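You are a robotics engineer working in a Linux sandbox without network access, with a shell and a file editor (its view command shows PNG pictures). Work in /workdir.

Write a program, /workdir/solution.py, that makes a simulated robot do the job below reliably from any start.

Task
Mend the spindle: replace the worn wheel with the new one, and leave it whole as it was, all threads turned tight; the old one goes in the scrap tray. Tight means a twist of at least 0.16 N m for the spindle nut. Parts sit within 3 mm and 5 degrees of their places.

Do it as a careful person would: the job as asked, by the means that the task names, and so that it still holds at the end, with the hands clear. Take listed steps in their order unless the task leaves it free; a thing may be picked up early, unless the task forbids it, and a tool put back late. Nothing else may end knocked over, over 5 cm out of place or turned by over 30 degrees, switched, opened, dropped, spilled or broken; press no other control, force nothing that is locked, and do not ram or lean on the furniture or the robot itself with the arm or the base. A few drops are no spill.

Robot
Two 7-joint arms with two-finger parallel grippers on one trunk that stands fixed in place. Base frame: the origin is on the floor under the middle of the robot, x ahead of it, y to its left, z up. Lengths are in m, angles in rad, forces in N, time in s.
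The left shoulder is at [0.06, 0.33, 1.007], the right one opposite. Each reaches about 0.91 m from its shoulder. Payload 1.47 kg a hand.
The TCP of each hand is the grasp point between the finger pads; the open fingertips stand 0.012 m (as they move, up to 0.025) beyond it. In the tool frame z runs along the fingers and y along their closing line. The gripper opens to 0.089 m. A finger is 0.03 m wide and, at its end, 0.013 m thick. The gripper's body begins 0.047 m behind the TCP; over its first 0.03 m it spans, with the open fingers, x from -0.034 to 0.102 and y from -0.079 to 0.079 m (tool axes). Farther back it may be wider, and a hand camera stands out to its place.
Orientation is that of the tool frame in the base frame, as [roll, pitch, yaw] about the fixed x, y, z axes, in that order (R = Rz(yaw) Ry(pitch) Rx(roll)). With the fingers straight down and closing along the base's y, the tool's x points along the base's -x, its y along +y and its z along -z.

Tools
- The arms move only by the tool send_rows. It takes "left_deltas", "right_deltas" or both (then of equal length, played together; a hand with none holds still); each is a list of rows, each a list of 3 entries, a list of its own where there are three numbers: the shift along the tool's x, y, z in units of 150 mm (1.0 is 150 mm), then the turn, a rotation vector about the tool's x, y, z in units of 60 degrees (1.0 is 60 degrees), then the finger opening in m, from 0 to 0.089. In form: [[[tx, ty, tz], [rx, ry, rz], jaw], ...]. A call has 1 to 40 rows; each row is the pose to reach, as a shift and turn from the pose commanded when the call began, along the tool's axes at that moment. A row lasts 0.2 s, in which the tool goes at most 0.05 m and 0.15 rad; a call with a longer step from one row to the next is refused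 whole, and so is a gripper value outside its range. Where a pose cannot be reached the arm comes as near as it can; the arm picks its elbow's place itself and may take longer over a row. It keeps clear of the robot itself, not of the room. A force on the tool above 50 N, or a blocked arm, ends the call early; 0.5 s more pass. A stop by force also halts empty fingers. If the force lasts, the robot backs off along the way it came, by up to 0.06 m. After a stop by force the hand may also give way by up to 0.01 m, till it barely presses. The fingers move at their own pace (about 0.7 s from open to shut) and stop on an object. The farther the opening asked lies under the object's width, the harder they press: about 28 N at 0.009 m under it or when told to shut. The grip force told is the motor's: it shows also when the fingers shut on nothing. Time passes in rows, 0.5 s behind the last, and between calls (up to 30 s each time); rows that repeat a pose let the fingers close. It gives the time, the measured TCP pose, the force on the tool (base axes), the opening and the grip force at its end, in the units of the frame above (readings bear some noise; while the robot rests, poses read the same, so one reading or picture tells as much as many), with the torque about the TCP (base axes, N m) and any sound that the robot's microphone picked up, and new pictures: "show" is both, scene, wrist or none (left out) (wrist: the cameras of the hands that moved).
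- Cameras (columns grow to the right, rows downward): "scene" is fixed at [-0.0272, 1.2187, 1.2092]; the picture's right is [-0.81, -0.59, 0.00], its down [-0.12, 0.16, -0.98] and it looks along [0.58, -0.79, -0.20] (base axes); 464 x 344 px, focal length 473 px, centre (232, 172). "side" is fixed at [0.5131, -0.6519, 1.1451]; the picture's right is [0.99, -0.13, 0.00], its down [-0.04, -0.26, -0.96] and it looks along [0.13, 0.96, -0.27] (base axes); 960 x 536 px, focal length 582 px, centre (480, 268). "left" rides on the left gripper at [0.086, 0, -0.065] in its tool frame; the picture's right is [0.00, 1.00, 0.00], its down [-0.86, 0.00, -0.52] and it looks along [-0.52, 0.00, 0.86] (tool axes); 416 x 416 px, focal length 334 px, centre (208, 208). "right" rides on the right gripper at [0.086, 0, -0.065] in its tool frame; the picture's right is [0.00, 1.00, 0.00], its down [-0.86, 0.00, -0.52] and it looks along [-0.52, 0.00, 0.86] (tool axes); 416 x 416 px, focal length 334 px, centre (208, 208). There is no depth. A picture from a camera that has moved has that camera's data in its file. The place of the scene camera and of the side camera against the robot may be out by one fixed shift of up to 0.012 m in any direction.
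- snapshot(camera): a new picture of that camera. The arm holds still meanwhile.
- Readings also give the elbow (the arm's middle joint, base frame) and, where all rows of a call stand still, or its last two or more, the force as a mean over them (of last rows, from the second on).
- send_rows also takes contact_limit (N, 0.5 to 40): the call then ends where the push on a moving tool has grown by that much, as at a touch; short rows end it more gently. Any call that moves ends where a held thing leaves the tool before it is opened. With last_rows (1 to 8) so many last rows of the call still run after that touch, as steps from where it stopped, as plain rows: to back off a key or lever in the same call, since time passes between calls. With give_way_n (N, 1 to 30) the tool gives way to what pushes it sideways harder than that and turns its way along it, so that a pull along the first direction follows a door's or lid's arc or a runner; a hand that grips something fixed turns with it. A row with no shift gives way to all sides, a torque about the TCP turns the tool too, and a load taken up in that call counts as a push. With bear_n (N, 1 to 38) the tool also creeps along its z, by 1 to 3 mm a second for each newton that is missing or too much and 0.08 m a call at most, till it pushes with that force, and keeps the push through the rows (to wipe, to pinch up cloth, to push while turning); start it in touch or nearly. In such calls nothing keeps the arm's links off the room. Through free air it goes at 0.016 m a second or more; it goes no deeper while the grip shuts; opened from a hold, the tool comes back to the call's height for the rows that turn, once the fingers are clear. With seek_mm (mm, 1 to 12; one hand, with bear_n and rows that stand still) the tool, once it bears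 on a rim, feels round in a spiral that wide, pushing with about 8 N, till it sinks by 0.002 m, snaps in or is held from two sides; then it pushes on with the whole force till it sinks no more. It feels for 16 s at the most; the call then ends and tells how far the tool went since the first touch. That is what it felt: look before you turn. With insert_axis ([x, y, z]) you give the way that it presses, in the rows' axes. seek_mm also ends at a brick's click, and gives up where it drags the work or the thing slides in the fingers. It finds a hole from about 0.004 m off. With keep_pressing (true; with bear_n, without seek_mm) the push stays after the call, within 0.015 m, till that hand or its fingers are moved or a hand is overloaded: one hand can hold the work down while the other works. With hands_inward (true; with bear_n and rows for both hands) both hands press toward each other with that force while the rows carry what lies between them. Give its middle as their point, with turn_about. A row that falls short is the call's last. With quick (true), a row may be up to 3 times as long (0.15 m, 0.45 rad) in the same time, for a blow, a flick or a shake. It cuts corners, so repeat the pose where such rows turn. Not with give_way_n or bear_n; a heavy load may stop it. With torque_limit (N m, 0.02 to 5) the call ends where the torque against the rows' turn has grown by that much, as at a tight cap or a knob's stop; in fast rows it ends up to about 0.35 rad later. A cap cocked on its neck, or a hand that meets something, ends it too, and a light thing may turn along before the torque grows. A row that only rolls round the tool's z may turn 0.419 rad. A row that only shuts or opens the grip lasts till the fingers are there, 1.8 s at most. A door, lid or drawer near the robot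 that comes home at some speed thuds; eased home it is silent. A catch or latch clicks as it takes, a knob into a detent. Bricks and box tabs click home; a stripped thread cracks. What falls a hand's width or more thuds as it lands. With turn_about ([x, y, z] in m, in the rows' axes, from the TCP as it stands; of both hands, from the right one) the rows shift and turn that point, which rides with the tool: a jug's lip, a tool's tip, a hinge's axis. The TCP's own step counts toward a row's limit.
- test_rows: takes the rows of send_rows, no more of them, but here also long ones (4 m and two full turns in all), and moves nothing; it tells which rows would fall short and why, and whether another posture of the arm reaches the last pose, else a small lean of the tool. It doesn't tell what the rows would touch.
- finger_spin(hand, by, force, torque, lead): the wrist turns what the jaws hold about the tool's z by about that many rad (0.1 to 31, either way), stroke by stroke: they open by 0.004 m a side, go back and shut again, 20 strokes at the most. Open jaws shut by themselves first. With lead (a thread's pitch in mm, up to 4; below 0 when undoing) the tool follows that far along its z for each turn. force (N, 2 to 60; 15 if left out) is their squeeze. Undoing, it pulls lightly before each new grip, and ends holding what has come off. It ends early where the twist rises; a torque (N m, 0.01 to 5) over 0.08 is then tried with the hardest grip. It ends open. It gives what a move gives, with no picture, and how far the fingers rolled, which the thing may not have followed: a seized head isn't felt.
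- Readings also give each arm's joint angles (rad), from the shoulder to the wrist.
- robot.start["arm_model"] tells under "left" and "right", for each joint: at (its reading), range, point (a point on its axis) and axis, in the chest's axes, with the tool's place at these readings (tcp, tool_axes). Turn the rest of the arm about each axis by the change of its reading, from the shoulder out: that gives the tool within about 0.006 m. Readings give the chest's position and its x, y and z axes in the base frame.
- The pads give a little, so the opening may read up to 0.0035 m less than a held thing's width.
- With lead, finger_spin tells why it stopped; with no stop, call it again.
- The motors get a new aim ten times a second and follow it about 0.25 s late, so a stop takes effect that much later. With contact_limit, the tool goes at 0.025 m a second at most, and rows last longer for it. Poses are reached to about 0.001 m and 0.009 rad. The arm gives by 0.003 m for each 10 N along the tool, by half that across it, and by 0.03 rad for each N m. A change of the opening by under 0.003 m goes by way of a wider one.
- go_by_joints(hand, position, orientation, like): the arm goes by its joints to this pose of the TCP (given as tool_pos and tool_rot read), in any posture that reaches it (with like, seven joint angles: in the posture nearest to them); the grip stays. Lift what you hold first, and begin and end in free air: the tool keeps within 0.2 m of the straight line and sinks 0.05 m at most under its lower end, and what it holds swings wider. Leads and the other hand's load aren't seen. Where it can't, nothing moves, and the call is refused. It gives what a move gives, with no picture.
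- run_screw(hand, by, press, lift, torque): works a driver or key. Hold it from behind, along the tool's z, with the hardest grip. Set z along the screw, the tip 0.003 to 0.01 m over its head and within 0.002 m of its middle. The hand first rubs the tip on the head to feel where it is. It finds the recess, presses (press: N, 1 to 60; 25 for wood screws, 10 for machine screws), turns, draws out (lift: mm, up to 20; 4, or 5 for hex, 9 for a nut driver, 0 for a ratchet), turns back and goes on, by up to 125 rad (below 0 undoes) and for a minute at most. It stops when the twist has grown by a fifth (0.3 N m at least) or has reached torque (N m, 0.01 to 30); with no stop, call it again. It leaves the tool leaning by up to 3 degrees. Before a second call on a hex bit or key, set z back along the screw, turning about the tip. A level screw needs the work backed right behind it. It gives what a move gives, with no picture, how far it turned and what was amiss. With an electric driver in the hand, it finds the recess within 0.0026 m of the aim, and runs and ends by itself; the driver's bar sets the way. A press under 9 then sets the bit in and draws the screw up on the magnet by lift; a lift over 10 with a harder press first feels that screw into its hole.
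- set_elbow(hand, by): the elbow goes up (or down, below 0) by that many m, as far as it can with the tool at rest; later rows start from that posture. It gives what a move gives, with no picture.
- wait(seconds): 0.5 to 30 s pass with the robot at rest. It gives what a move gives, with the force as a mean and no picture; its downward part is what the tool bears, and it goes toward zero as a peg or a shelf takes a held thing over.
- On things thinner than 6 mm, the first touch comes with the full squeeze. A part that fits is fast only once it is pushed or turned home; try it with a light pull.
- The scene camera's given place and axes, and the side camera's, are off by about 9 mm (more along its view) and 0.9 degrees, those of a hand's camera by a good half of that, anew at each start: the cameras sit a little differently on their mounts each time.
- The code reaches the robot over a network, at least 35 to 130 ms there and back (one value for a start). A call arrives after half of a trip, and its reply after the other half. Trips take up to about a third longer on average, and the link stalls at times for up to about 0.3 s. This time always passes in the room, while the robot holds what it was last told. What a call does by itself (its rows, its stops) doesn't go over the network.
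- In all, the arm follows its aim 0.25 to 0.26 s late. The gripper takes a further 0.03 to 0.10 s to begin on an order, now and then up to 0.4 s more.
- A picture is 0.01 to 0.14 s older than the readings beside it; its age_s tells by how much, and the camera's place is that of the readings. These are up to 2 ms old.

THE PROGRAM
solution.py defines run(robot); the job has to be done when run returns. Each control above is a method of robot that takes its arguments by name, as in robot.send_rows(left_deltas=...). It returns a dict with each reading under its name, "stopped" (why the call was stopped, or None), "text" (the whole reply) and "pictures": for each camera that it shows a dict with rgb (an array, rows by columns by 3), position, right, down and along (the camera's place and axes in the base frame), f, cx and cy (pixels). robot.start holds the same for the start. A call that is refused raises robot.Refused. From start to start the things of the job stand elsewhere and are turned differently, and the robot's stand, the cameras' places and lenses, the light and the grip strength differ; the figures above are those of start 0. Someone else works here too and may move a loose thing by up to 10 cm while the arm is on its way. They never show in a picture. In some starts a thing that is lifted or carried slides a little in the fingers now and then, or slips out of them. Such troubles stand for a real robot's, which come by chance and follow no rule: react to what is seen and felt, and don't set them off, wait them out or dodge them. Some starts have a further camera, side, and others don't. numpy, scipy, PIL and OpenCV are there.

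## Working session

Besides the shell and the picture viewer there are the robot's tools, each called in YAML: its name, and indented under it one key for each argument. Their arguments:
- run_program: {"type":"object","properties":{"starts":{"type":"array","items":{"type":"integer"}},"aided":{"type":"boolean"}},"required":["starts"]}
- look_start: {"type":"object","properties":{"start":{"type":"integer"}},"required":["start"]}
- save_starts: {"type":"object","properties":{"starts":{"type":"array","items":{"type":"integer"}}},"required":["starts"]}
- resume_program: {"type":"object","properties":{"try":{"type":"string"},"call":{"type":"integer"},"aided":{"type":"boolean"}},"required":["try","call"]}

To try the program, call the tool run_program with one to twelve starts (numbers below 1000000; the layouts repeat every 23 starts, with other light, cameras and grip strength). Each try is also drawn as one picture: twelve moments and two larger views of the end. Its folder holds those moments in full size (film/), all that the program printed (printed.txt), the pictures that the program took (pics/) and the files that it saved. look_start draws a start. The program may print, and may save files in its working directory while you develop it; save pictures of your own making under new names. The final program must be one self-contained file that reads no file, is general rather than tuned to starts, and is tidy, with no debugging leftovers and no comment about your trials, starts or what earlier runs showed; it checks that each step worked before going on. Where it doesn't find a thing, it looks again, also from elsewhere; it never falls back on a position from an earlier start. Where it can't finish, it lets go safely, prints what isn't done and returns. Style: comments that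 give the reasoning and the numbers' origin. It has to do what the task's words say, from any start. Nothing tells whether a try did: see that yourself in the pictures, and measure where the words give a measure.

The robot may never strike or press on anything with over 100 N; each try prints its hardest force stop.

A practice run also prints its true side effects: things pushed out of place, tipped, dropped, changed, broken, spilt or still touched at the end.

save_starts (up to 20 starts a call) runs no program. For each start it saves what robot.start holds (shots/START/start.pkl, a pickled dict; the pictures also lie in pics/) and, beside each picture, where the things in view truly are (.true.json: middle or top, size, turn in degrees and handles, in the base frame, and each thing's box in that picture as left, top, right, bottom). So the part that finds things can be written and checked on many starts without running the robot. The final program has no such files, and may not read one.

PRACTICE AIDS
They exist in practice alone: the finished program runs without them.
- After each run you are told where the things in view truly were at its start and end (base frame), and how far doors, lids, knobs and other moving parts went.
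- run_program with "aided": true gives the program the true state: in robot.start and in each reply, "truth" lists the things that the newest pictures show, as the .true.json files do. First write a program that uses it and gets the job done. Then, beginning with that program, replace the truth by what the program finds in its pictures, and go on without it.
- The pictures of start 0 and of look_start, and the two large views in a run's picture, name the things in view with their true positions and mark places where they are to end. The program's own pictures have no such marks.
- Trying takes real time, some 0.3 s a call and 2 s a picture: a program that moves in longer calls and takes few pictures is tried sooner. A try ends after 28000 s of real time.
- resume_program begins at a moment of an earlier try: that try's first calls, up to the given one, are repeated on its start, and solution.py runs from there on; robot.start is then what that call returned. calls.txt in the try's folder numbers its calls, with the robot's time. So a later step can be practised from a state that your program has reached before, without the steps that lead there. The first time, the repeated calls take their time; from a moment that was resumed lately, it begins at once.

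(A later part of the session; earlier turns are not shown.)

```bash
cd /workdir && wc -l src/*.py dev/*.py && cat src/a_head.py src/b_things.py
```

```text
    95 src/a_head.py
   124 src/b_things.py
   258 src/c_vision.py
    96 src/d_arm.py
   549 src/e_job.py
    35 dev/ba0.py
    56 dev/base.py
    92 dev/dbg.py
    22 dev/e1.py
    25 dev/e10.py
    23 dev/e2.py
    31 dev/e3.py
    45 dev/e4.py
    29 dev/e5.py
    25 dev/e6.py
    13 dev/e7.py
    22 dev/e8.py
    36 dev/e9.py
    41 dev/fit_hood.py
    47 dev/fit_hood2.py
    54 dev/fit_hood3.py
    48 dev/fit_hood4.py
    24 dev/kin.py
  1122 dev/m.py
    49 dev/off.py
    15 dev/sheet.py
    19 dev/stats.py
    13 dev/t1.py
    70 dev/vis.py
  3078 total
"""Replace the worn wheel on the spindle by the new one.

The arm nearer to the spindle does the whole job.  It first looks at the dust
hood from all round, which gives both the spindle's place and the true seat of
its own camera, and maps the bench.  Hood, nut and clamp flange then go to free
spots on the bench and the worn wheel into the scrap tray; the new wheel,
flange, nut and hood go on in the reverse order.  Every part is found anew just
before it is gripped, measured in the fingers before it is put anywhere, and
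looked at again once it is let go, so a part that was moved, has slid or has
fallen is simply taken up again from where it is.

Lengths are in m and angles in rad.  A frame is a 4 x 4 matrix in the base
frame unless said otherwise; a body is the corner points of a convex solid.
"""
import math
from collections import namedtuple

import cv2
import numpy as np
from scipy.spatial.transform import Rotation

inv = np.linalg.inv


class Trouble(Exception):
    """A step did not work; it may be tried again."""


class BadGrip(Trouble):
    """The part has to be set down and gripped anew."""


class GiveUp(Exception):
    """The job cannot be finished."""


# ---------------------------------------------------------------- frames and bodies

def pose(place=(0, 0, 0), turn=(0, 0, 0)):
    frame = np.eye(4)
    frame[:3, :3] = Rotation.from_rotvec(turn).as_matrix()
    frame[:3, 3] = place
    return frame


def upright(place, yaw):
    return pose(place, (0, 0, yaw))


def at(frame, points):
    return np.asarray(points) @ frame[:3, :3].T + frame[:3, 3]


def placed(frame, bodies):
    return [at(frame, body) for body in bodies]


def raised(frame, by):
    return pose((0, 0, by)) @ frame


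def heading(frame):
    return math.atan2(frame[1, 0], frame[0, 0])


def tilt(frame):
    return math.acos(np.clip(frame[2, 2], -1, 1))


def wrap(angle):
    return (angle + math.pi) % math.tau - math.pi


def apart(one, other):
    """Level distance between the origins of two frames."""
    return math.hypot(*(one[:2, 3] - other[:2, 3]))


def ring(radius, z, x=0.0, y=0.0):
    angle = np.linspace(0, math.tau, 32, endpoint=False)
    return np.c_[x + radius * np.cos(angle), y + radius * np.sin(angle), np.full(32, z)]


def drum(radius, low, high, x=0.0, y=0.0):
    return np.vstack([ring(radius, low, x, y), ring(radius, high, x, y)])


def box(xs, ys, zs, corner=0.0):
    """A box, its upright edges rounded with the radius corner."""
    arc = ring(corner, 0.0)[:, :2] if corner else np.zeros((1, 2))
    plan = np.vstack([arc + (x, y) for x in (xs[0] + corner, xs[1] - corner)
                      for y in (ys[0] + corner, ys[1] - corner)])
    return np.vstack([np.c_[plan, np.full(len(plan), z)] for z in zs])


# ---------------------------------------------------------------- the things of the job
# Sizes are the parts' own, measured with the hand camera and the fingers.

# An outline that shows in a picture: the bodies' silhouette, where the channel
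# (see View) drops from inside to outside, but for what the cover hides.
Contour = namedtuple('Contour', 'bodies channel cover', defaults=[()])

# The spindle's frame lies on the shaft's axis at bench level, x toward the column.
SHAFT_TIP = 0.155
COLUMN_TOP = 0.151
BASE_PLATE = box((-0.060, 0.075), (-0.075, 0.075), (0.0, 0.008), 0.002)
MOTOR = box((-0.037, 0.037), (-0.037, 0.037), (0.008, 0.070))
COLUMN = box((0.045, 0.061), (-0.050, 0.050), (0.008, COLUMN_TOP), 0.002)
SANDING_DRUM = drum(0.025, 0.070, 0.103)
SHAFT = drum(0.005, 0.103, SHAFT_TIP)
SPINDLE = [BASE_PLATE, MOTOR, COLUMN, SANDING_DRUM, SHAFT]
COLUMN_CONTOURS = [Contour([COLUMN[COLUMN[:, 2] == COLUMN_TOP]], 'rgb'),
                   Contour([ring(0.0034, COLUMN_TOP - 0.001, 0.053, y) for y in (-0.039, 0.039)], 'dark')]


class Thing:
    """A loose thing.  Its origin is the middle of the foot of the round piece that is gripped."""

    def __init__(self, name, colour, bodies, contours, width=0.0, tips=0.0, seat=None, rest=np.eye(4), yaws=(0.0,)):
        self.name, self.colour, self.bodies, self.contours = name, colour, bodies, contours
        self.width = width      # between the fingers
        self.tips = tips        # height of the fingertips over the origin in a grip
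        self.seat = seat        # its place, in the spindle's frame
        self.rest = rest        # how it lies on a level surface
        self.yaws = yaws        # the headings that look different
        corners = at(rest, np.vstack(bodies))
        self.height = corners[:, 2].max()
        self.middle = np.r_[(corners.min(0) + corners.max(0))[:2] / 2, 0.0]
        self.radius = np.linalg.norm((corners - self.middle)[:, :2], axis=1).max()


def bore(radius, top):
    """The dark of a bore begins under its 1.5 mm chamfer."""
    return Contour([ring(radius, top - 0.0015)], 'dark')


def wheel(name, colour, channel):
    # The bristles thin out in their last millimetre and are 1 mm lower than the hub on either side.
    contours = [Contour([drum(0.028, 0.002, 0.014)], channel), Contour([ring(0.016, 0.016)], 'rgb'),
                bore(0.0053, 0.016)]
    return Thing(name, colour, [drum(0.029, 0.0, 0.016)], contours, 0.058, 0.002, pose((0, 0, 0.115)))


WORN_WHEEL = wheel('worn wheel', 'brown', 'rgb')
NEW_WHEEL = wheel('new wheel', 'yellow', 'yellow')
FLANGE = Thing('clamp flange', 'steel', [drum(0.019, 0.0, 0.010)],
               [Contour([ring(0.0188, 0.0097)], 'rgb'), bore(0.0053, 0.010)],
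               0.038, 0.002, pose((0, 0, 0.131)))
NUT = Thing('spindle nut', 'black', [drum(0.016, 0.0, 0.020)],
            [Contour([drum(0.0156, 0.006, 0.0197)], 'rgb'), bore(0.0058, 0.0205)],
            0.032, 0.005, pose((0, 0, 0.142)))
PITCH = 0.00125
NUT_LOOSE = 0.007       # the nut drops onto its thread this far over its seat

# The hood is gripped by its hose port.  On the bench it lies on its pins and its front edge.
HOOD_PORT = drum(0.014, 0.0, 0.0243)
HOOD_PLATE = np.vstack([drum(0.036, -0.0047, -0.0003, -0.036), box((0.0, 0.014), (-0.036, 0.036), (-0.0047, -0.0003))])
HOOD_BLOCK = box((0.009, 0.025), (-0.050, 0.050), (-0.0205, -0.0003), 0.002)
HOOD_PINS = [drum(0.003, -0.0295, -0.0205, 0.017, y) for y in (-0.039, 0.039)]
HOOD = Thing('dust hood', 'yellow', [HOOD_PLATE, HOOD_BLOCK, HOOD_PORT] + HOOD_PINS,
             [Contour([HOOD_PLATE, HOOD_BLOCK], 'yellow', [HOOD_PORT]), Contour([HOOD_PORT], 'dark')],
             0.028, 0.003, pose((0.036, 0, 0.1715)), pose((0, 0, 0.0245), (0, -0.28, 0)),
             np.arange(24) * math.tau / 24)

TRAY_FLOOR = 0.004
TRAY_HULL = box((-0.065, 0.065), (-0.065, 0.065), (0.0, 0.030), 0.010)
TRAY_WALLS = [at(upright((0, 0, 0), k * math.pi / 2), box((0.060, 0.065), (-0.065, 0.065), (0.0, 0.030)))
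              for k in range(4)]
TRAY = Thing('scrap tray', 'red', [TRAY_HULL], [Contour([TRAY_HULL], 'red')], yaws=np.arange(8) * math.pi / 16)


# ---------------------------------------------------------------- the hand
# Sizes are from the robot's description and from pictures of one hand by the other.

OPEN = 0.089
PAD = 0.015             # half the width of a finger
WRIST = 0.055           # radius of the wrist joint's housing
SPARE = 0.016           # the fingers come down this much wider than the part
CAMERA = pose((0.086, 0, -0.065)) @ pose(turn=(0, -math.asin(0.5166), 0)) @ pose(turn=(0, 0, math.pi / 2))
HAND_BODY = [((-0.035, 0.035), (-0.053, 0.053), (-0.165, -0.047)),      # housing
             ((-0.009, 0.009), (-0.085, 0.085), (-0.074, -0.047)),      # outer links
             ((-0.009, 0.009), (-0.070, 0.070), (-0.086, -0.074)),
             ((0.035, 0.107), (-0.016, 0.016), (-0.125, -0.055)),       # camera on its stalk
             ((-0.056, -0.035), (-0.020, 0.020), (-0.118, -0.078)),     # box on the back
             ((-0.038, 0.038), (-0.038, 0.038), (-0.290, -0.165))]      # wrist


def fingertip(width):
    """How far the tips stand beyond the TCP: each finger swings on a 55 mm link, from 12 mm when open to 25 mm."""
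    return math.sqrt(0.055 ** 2 - (0.0355 - (0.0886 - width) / 2) ** 2) - 0.030


def finger_spans(opening, tip):
    """Both fingers as boxes in the tool frame: 13 mm thick for the last 40 mm, 30 mm at the knuckle."""
    return [((-PAD, PAD), sorted((side * opening / 2, side * (opening / 2 + thick))), zs)
            for side in (-1, 1) for thick, zs in ((0.013, (tip - 0.04, tip)), (0.030, (-0.047, tip - 0.04)))]


def hand_points(width):
    """Points under 1 cm apart all through the hand, its fingers SPARE wider than the part and as long as when shut."""
    points = []
    for spans in HAND_BODY + finger_spans(width + SPARE, fingertip(width)):
        axes = [np.linspace(low, high, 2 + int((high - low) / 0.01)) for low, high in spans]
        points.append(np.stack(np.meshgrid(*axes), -1).reshape(-1, 3))
    return np.vstack(points)


def hand_down(yaw, lean=0.0):
    """Fingers down, the camera on the side yaw; lean swings the wrist away from that side."""
    return upright((0, 0, 0), yaw) @ pose(turn=(0, -lean, 0)) @ np.diag([1.0, -1.0, -1.0, 1.0])


def grip_on(part, yaw, lean):
    """The tool's pose in the part's frame.  A leaning pad holds with its lower corner, which is kept off the ground."""
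    along_pad = -0.018 * lean
    height = part.tips + (PAD + along_pad) * math.sin(lean)
    return pose((0, 0, height)) @ hand_down(yaw, lean) @ pose((-along_pad, 0, -fingertip(part.width)))
```

```bash
cd /workdir && cat src/c_vision.py src/d_arm.py
```

```text
# ---------------------------------------------------------------- seeing

# Maps of the room from above have 3 mm cells and cover all that either arm reaches.
CELL = 0.003
CORNER = np.array([0.0, -1.0])
GRID = CORNER + CELL * np.stack(np.meshgrid(np.arange(400), np.arange(667), indexing='ij'), -1)

EDGE_STEP = 12          # grey levels across an edge; about three times the pictures' grain
EDGE_NOISE = 2.0        # px; more than a single edge's error, as neighbours err alike
FITS = 0.6              # the share of a thing's contours that must lie on edges


def paint(shape, polygons):
    mask = np.zeros(shape, np.uint8)
    for polygon in polygons:
        hull = cv2.convexHull(np.clip(polygon, -1e4, 1e4).astype(np.float32))
        cv2.fillConvexPoly(mask, np.round(hull * 16).astype(np.int32), 1, shift=4)
    return mask


def disc(radius):
    return cv2.getStructuringElement(cv2.MORPH_ELLIPSE, (2 * round(radius) + 1,) * 2)


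def footprint(bodies):
    """The map's cells that lie under these bodies."""
    return paint(GRID.shape[:2], [((body[:, :2] - CORNER) / CELL)[:, ::-1] for body in bodies]) > 0


def cells(points):
    index = np.round((points[..., :2] - CORNER) / CELL).astype(int)
    return tuple(np.moveaxis(np.clip(index, 0, np.array(GRID.shape[:2]) - 1), -1, 0))


def sample(image, pixels):
    return cv2.remap(image, pixels.astype(np.float32), None, cv2.INTER_LINEAR, borderMode=cv2.BORDER_REPLICATE)


class View:
    """One picture and where it was taken from."""

    def __init__(self, picture, tool=None, mount=None, width=OPEN):
        self.rgb = np.asarray(picture['rgb'], np.float32)
        self.shape = self.rgb.shape[:2]
        self.focal = picture['f']
        self.centre = np.array([picture['cx'], picture['cy']]) - 0.5
        self.tool, self.width = tool, width
        self.camera = self.stated(picture) if tool is None else tool @ mount
        red, green, blue = np.moveaxis(self.rgb, 2, 0)
        self.channels = {'rgb': self.rgb, 'dark': -self.rgb.max(2), 'red': red - green,
                         'yellow': (red + green) / 2 - blue}

    @staticmethod
    def stated(picture):
        axes = np.array([picture['right'], picture['down'], picture['along']]).T
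        return pose(picture['position'], Rotation.from_matrix(axes).as_rotvec())

    def colour(self, name):
        """Where the picture has this colour.  Ratios are used, since light and colour cast differ."""
        red, green, blue = np.moveaxis(cv2.GaussianBlur(self.rgb, (0, 0), 0.8) + 4, 2, 0)
        bright = np.maximum(np.maximum(red, green), blue)
        bench = (green * green > 1.13 * red * blue) & (green > red) & (green > 0.95 * blue)
        yellow = np.minimum(red, green) - blue > 0.25 * bright
        level = np.median(bright[bench]) if bench.any() else bright.mean()
        return {'bench': bench & (bright > 0.45 * level),
                'yellow': yellow,
                'red': (green < 0.55 * red) & ~yellow,
                'blue': (blue > 1.25 * green) & (blue > 1.5 * red),
                'brown': (green > 0.5 * red) & (green < 0.85 * red) & (bright < 1.2 * level),
                'black': (bright < 0.7 * level) & ~bench,
                'steel': (bright > 0.6 * level) & (np.minimum(green, blue) > 0.6 * bright) & ~bench}[name]

    def project(self, points, camera=None):
        camera = self.camera if camera is None else camera
        seen = (points - camera[:3, 3]) @ camera[:3, :3]
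        return self.centre + self.focal * seen[..., :2] / np.maximum(seen[..., 2:], 0.005)

    def mask(self, bodies, grow=0):
        return cv2.dilate(paint(self.shape, [self.project(body) for body in bodies]), disc(grow)) > 0

    def hidden(self, bodies=()):
        """What the fingers and these bodies hide, with 3 px to spare."""
        fingers = [box(*spans) for spans in finger_spans(self.width, fingertip(self.width))]
        return self.mask(placed(self.tool, fingers) + list(bodies), 3)

    def lookup(self, mask, points):
        """The mask's value where these points show; nothing outside the picture."""
        column, row = np.moveaxis(np.round(self.project(points)).astype(int), -1, 0)
        inside = (row >= 0) & (row < self.shape[0]) & (column >= 0) & (column < self.shape[1])
        return inside * mask[np.where(inside, row, 0), np.where(inside, column, 0)]

    def plan(self, mask, z):
        """The mask laid onto the map at height z."""
        return self.lookup(mask, np.dstack([GRID, np.full(GRID.shape[:2], z)]))


def trace(view, contour, frame, hidden):
    """Points every 3 px along what shows of a contour (in the thing's frame), and their outward normals in the picture."""
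    bodies = placed(frame, contour.bodies)
    points, normals = [np.zeros((0, 3))], [np.zeros((0, 2))]
    for body, corners in zip(contour.bodies, map(view.project, bodies)):
        hull = cv2.convexHull(corners.astype(np.float32), returnPoints=False)[:, 0]
        first, second = hull, np.roll(hull, -1)
        side = corners[second] - corners[first]
        length = np.maximum(np.linalg.norm(side, axis=1), 1e-6)
        ends = np.cumsum(length)
        along = np.arange(0, min(ends[-1], 4000), min(3, ends[-1] / 16))
        k = np.searchsorted(ends, along)
        share = 1 - (ends[k] - along) / length[k]
        points.append(body[first[k]] + share[:, None] * (body[second[k]] - body[first[k]]))
        normals.append(side[k][:, ::-1] * (1, -1) / length[k, None])
    points, normals = np.vstack(points), np.vstack(normals)
    shown = ~hidden & ~view.mask(placed(frame, contour.cover), 3)
    shown[:4] = shown[-4:] = shown[:, :4] = shown[:, -4:] = False
    keep = view.lookup(shown, at(frame, points))
    beyond = view.project(at(frame, points)) + 2.5 * normals
    keep &= sample(view.mask(bodies).astype(np.float32), beyond[None])[0] < 0.5
    return points[keep], normals[keep]


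def edge_strength(image, pixels, normals):
    drop = sample(image, pixels - normals) - sample(image, pixels + normals)
    return drop if drop.ndim == 2 else np.abs(drop).max(2)


def find_edges(image, pixels, normals, reach):
    """The strongest edge within reach px of each pixel along its normal, nearer ones preferred."""
    offsets = np.arange(-reach - 0.5, reach + 0.51, 0.5)
    across = normals[:, None]
    line = pixels[:, None] + offsets[None, :, None] * across
    strength = sum(edge_strength(image, line + side * across[..., ::-1] * (1, -1), across) for side in (-1, 0, 1)) / 3
    best = 1 + np.argmax((strength * (1 - 0.4 * (offsets / (reach + 1)) ** 2))[:, 1:-1], 1)
    before, peak, after = (strength[np.arange(len(best)), best + k] for k in (-1, 0, 1))
    offset = offsets[best] + 0.5 * np.clip((before - after) / np.minimum(2 * (before - 2 * peak + after), -1e-6), -1, 1)
    return pixels + offset[:, None] * normals, peak > EDGE_STEP


def best_shift(view, traces, frame, reach):
    """The shift in the picture, up to reach px, that puts the most contour onto edges."""
    steps = np.arange(-reach, reach + 0.1, 1.5)
    shifts = np.stack(np.meshgrid(steps, steps), -1).reshape(1, -1, 2)
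    score = np.zeros(shifts.shape[1])
    for contour, points, normals in traces:
        strength = edge_strength(view.channels[contour.channel], view.project(at(frame, points))[:, None] + shifts,
                                 1.5 * normals[:, None])
        score += np.clip(strength, 0, 3 * EDGE_STEP).sum(0) / math.sqrt(len(points))
    return shifts[0, score.argmax()]


def match(view, contours, frame, hidden, reach, search=0):
    """Contour points, their normals, the edges found for them, and how many points were tried."""
    traces = [(contour, *trace(view, contour, frame, hidden)) for contour in contours]
    traces = [entry for entry in traces if len(entry[1])]
    shift = best_shift(view, traces, frame, search) if search and traces else 0
    rows = [np.zeros((0, 7))]
    for contour, points, normals in traces:
        found, good = find_edges(view.channels[contour.channel], view.project(at(frame, points)) + shift, normals, reach)
        rows.append(np.c_[points, normals, found][good])
    rows = np.vstack(rows)
    return rows[:, :3], rows[:, 3:5], rows[:, 5:], sum(len(entry[1]) for entry in traces)


def solve(misfit, guess, spread, scale):
    """Gauss-Newton steps; misfits far over scale px count little, and spread holds each unknown near zero."""
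    stiffness = np.asarray(spread, float) ** -2
    for step in range(5):
        errors = misfit(guess)
        slopes = np.stack([(misfit(guess + 1e-6 * unit) - errors) / 1e-6 for unit in np.eye(len(guess))], 1)
        weights = (1 / (1 + (errors / scale) ** 2) if step else np.ones(len(errors))) / EDGE_NOISE ** 2
        guess = guess - np.linalg.solve(slopes.T @ (weights[:, None] * slopes) + np.diag(stiffness),
                                        slopes.T @ (weights * errors) + stiffness * guess)
    return guess


def fit(view, contours, start, spread, hidden, search=10):
    """The frame near start that lays the contours onto the picture's edges, and the share that then lies on one."""
    change = np.zeros(6)
    for reach in (5, 3, 2, 2):
        points, normals, found, tried = match(view, contours, start @ pose(change[:3], change[3:]), hidden, reach, search)
        if len(points) < 12:
            return start, 0.0

        def misfit(x):
            return ((view.project(at(start @ pose(x[:3], x[3:]), points)) - found) * normals).sum(1)

        change, search = solve(misfit, change, spread, reach / 3), 0
    return start @ pose(change[:3], change[3:]), np.sum(np.abs(misfit(change)) < 1.2) / tried


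def candidates(view, thing, ground, hidden, allowed):
    """Frames, best first, at which a patch of the thing's colour has its size and shape on a surface at height ground."""
    colour = view.plan(view.colour(thing.colour) & ~hidden, ground + 0.75 * thing.height).astype(np.float32)
    half = round(thing.radius / CELL) + 6
    scores = []
    for yaw in thing.yaws:
        bodies = placed(upright((0, 0, 0), yaw) @ pose(-thing.middle) @ thing.rest, thing.bodies)
        inside = paint((2 * half + 1,) * 2, [body[:, 1::-1] / CELL + half for body in bodies])
        around = cv2.dilate(inside, disc(5)) - cv2.dilate(inside, disc(1))
        scores.append(cv2.filter2D(colour, -1, inside / inside.sum() - around / around.sum()))
    score = np.max(scores, 0) * allowed
    for _ in range(3):
        cell = np.unravel_index(score.argmax(), score.shape)
        if score[cell] < 0.35:
            return
        yaw = thing.yaws[np.argmax([layer[cell] for layer in scores])]
        yield upright((*GRID[cell], ground), yaw) @ pose(-thing.middle) @ thing.rest
        score[np.linalg.norm(GRID - GRID[cell], axis=2) < thing.radius] = 0


def sight_hood(views):
    """Points, best first, that at least two pictures show as yellow with the motor's blue 0.135 m beneath."""
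    room = np.mgrid[0.3:1.0:0.012, -0.9:0.9:0.012, 0.6:1.2:0.012].reshape(3, -1).T
    score, votes = np.zeros(len(room)), np.zeros(len(room))
    for view in views:
        # Blurred by what the cameras' stated places may be off, some 6 px.
        yellow, blue = (cv2.GaussianBlur(view.colour(name).astype(np.float32), (0, 0), 6) for name in ('yellow', 'blue'))
        hood = view.lookup(yellow, room)
        score += np.sqrt(hood * view.lookup(blue, room - (0, 0, 0.135)))
        votes += hood > 0.05
    score *= votes >= 2
    for _ in range(3):
        best = score.argmax()
        if score[best] > 0.1:
            yield room[best]
        score[np.linalg.norm(room - room[best], axis=1) < 0.15] = 0


def calibrate(views, spindle):
    """The spindle's frame and the camera's seat on the hand that fit all these views of the hood at once."""
    hood = placed(HOOD.seat, HOOD.bodies)
    contours = [Contour(placed(HOOD.seat, c.bodies), c.channel, placed(HOOD.seat, c.cover)) for c in HOOD.contours]
    contours.append(Contour([BASE_PLATE], 'dark', hood + SPINDLE[1:] + placed(WORN_WHEEL.seat, WORN_WHEEL.bodies)))
    # The spindle stands level; the camera is off by several mm and about half a degree.
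    spread = (0.03, 0.03, 0.03, 1e-4, 1e-4, 0.2) + (0.008,) * 3 + (0.012,) * 3
    change = np.zeros(12)

    def frames(x):
        return spindle @ pose(x[:3], x[3:6]), CAMERA @ pose(x[6:9], x[9:])

    for reach, search in ((8, 50), (6, 20), (4, 0), (3, 0), (3, 0)):
        frame, mount = frames(change)
        matches = []
        for view in views:
            view.camera = view.tool @ mount
            matches.append(match(view, contours[:2] if search else contours, frame, view.hidden(), reach, search))

        def misfit(x):
            frame, mount = frames(x)
            return np.concatenate([((view.project(at(frame, points), view.tool @ mount) - found) * normals).sum(1)
                                   for view, (points, normals, found, _) in zip(views, matches)])

        change = solve(misfit, change, spread, reach / 2)
    frame, mount = frames(change)
    for view in views:
        view.camera = view.tool @ mount
    return frame, mount, np.sum(np.abs(misfit(change)) < 2) / max(1, sum(entry[3] for entry in matches))


# ---------------------------------------------------------------- moving

class Arm:
    """One arm.  Its readings are no better than its aim (0.6 mm), so it goes by the aim and sets it anew after a stop."""

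    def __init__(self, robot, hand):
        self.robot, self.hand, self.reply = robot, hand, robot.start
        self.aim = self.felt()
        self.jaw = OPEN
        self.mount = CAMERA
        model = robot.start['arm_model'][hand]
        shoulder, elbow, wrist = np.array(model['point'])[[1, 3, 5]]
        self.shoulder = robot.start['chest position'] + shoulder @ np.array(robot.start['chest axes'])
        self.span = np.linalg.norm(elbow - shoulder) + np.linalg.norm(wrist - elbow)
        offset = np.array(model['tool_axes']) @ (wrist - model['tcp'])
        self.wrist_back, self.wrist_aside = -offset[2], math.hypot(*offset[:2])
        self.sense = np.sign(model['axis'][0][2])       # the arms count their upright joints opposite ways

    def bearing(self, point):
        return math.atan2(point[1] - self.shoulder[1], point[0] - self.shoulder[0])

    def wrist(self, tool):
        """Where the wrist joint is with the tool at this pose: off the tool's axis, toward the shoulder."""
        point = at(tool, (0, 0, -self.wrist_back))
        aside = np.cross(tool[:3, 2], np.cross(self.shoulder - point, tool[:3, 2]))
        return point + self.wrist_aside * aside / np.linalg.norm(aside)

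    def slack(self, tool):
        """How much farther the arm could stretch at this pose.  The last joint ends 0.09 short of half a turn."""
        if abs(wrap(heading(tool) - self.bearing(tool[:3, 3]))) > 2.7:
            return -1.0
        return self.span - np.linalg.norm(self.wrist(tool) - self.shoulder)

    def elbow_up(self, tool):
        """Joint angles near the posture that has the tool at this pose with the elbow on top."""
        bearing = self.bearing(tool[:3, 3])
        return [self.sense * bearing, 0.3, 0.0, 1.6, 0.0, 0.9, self.sense * wrap(bearing - heading(tool))]

    def reading(self, name):
        return self.reply[f'{self.hand}_{name}']

    def felt(self):
        return pose(self.reading('tool_pos'), Rotation.from_euler('xyz', self.reading('tool_rot')).as_rotvec())

    def says(self, words):
        return words in self.reply['text']

    def move(self, goal=None, jaw=None, step=0.035, rest=0, **options):
        """Straight to the goal; tells whether the call was stopped."""
        goal = self.aim if goal is None else goal
        self.jaw = self.jaw if jaw is None else min(jaw, OPEN)
        way = inv(self.aim) @ goal
        shift, turn = way[:3, 3], Rotation.from_matrix(way[:3, :3]).as_rotvec()
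        count = min(40 - rest, max(1, math.ceil(np.linalg.norm(shift) / step), math.ceil(np.linalg.norm(turn) / 0.12)))
        rows = [[(shift * k / count / 0.15).tolist(), (turn * k / count / (math.pi / 3)).tolist(), self.jaw]
                for k in range(1, count + 1)]
        self.reply = self.robot.send_rows(**{f'{self.hand}_deltas': rows + rows[-1:] * rest}, **options)
        stopped = bool(self.reply['stopped'])
        self.aim = self.felt() if stopped or 'bear_n' in options or self.says('out of reach') else goal
        return stopped

    def touch(self, goal):
        """Slowly toward the goal till something is felt; 3 N is three times the force reading's noise."""
        return self.move(goal, step=0.005, contact_limit=3)

    def bear(self, force, **options):
        """Press straight down."""
        self.move(rest=2, bear_n=force, insert_axis=(-self.aim[2, :3]).tolist(), **options)

    def settle(self, goal, like=None):
        """By the joints to the goal, which makes the aim exact again.  Only in free air."""
        try:
            self.reply = self.robot.go_by_joints(
                hand=self.hand, position=goal[:3, 3].tolist(),
                orientation=Rotation.from_matrix(goal[:3, :3]).as_euler('xyz').tolist(),
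                like=[float(angle) for angle in (self.reading('joint angles') if like is None else like)])
            self.aim = self.felt() if self.reply['stopped'] else goal
        except self.robot.Refused:
            self.move(goal)

    def spin(self, turns, torque):
        self.reply = self.robot.finger_spin(hand=self.hand, by=turns * math.tau, torque=torque,
                                            lead=math.copysign(1000 * PITCH, turns))
        self.aim = self.felt()

    def look(self):
        """A picture taken at rest.  Aim, reading and the picture's own data err apart, so their mean is used."""
        self.reply = self.robot.wait(seconds=0.5)
        picture = self.robot.snapshot(camera=self.hand)['pictures'][self.hand]
        frames = np.array([self.aim, self.felt(), View.stated(picture) @ inv(CAMERA)])
        if np.linalg.norm(frames[0, :3, 3] - frames[1, :3, 3]) > 0.004:
            frames = frames[1:]
        tool = pose(frames[:, :3, 3].mean(0), Rotation.from_matrix(frames[:, :3, :3]).mean().as_rotvec())
        return View(picture, tool, self.mount, self.reading('width'))
```

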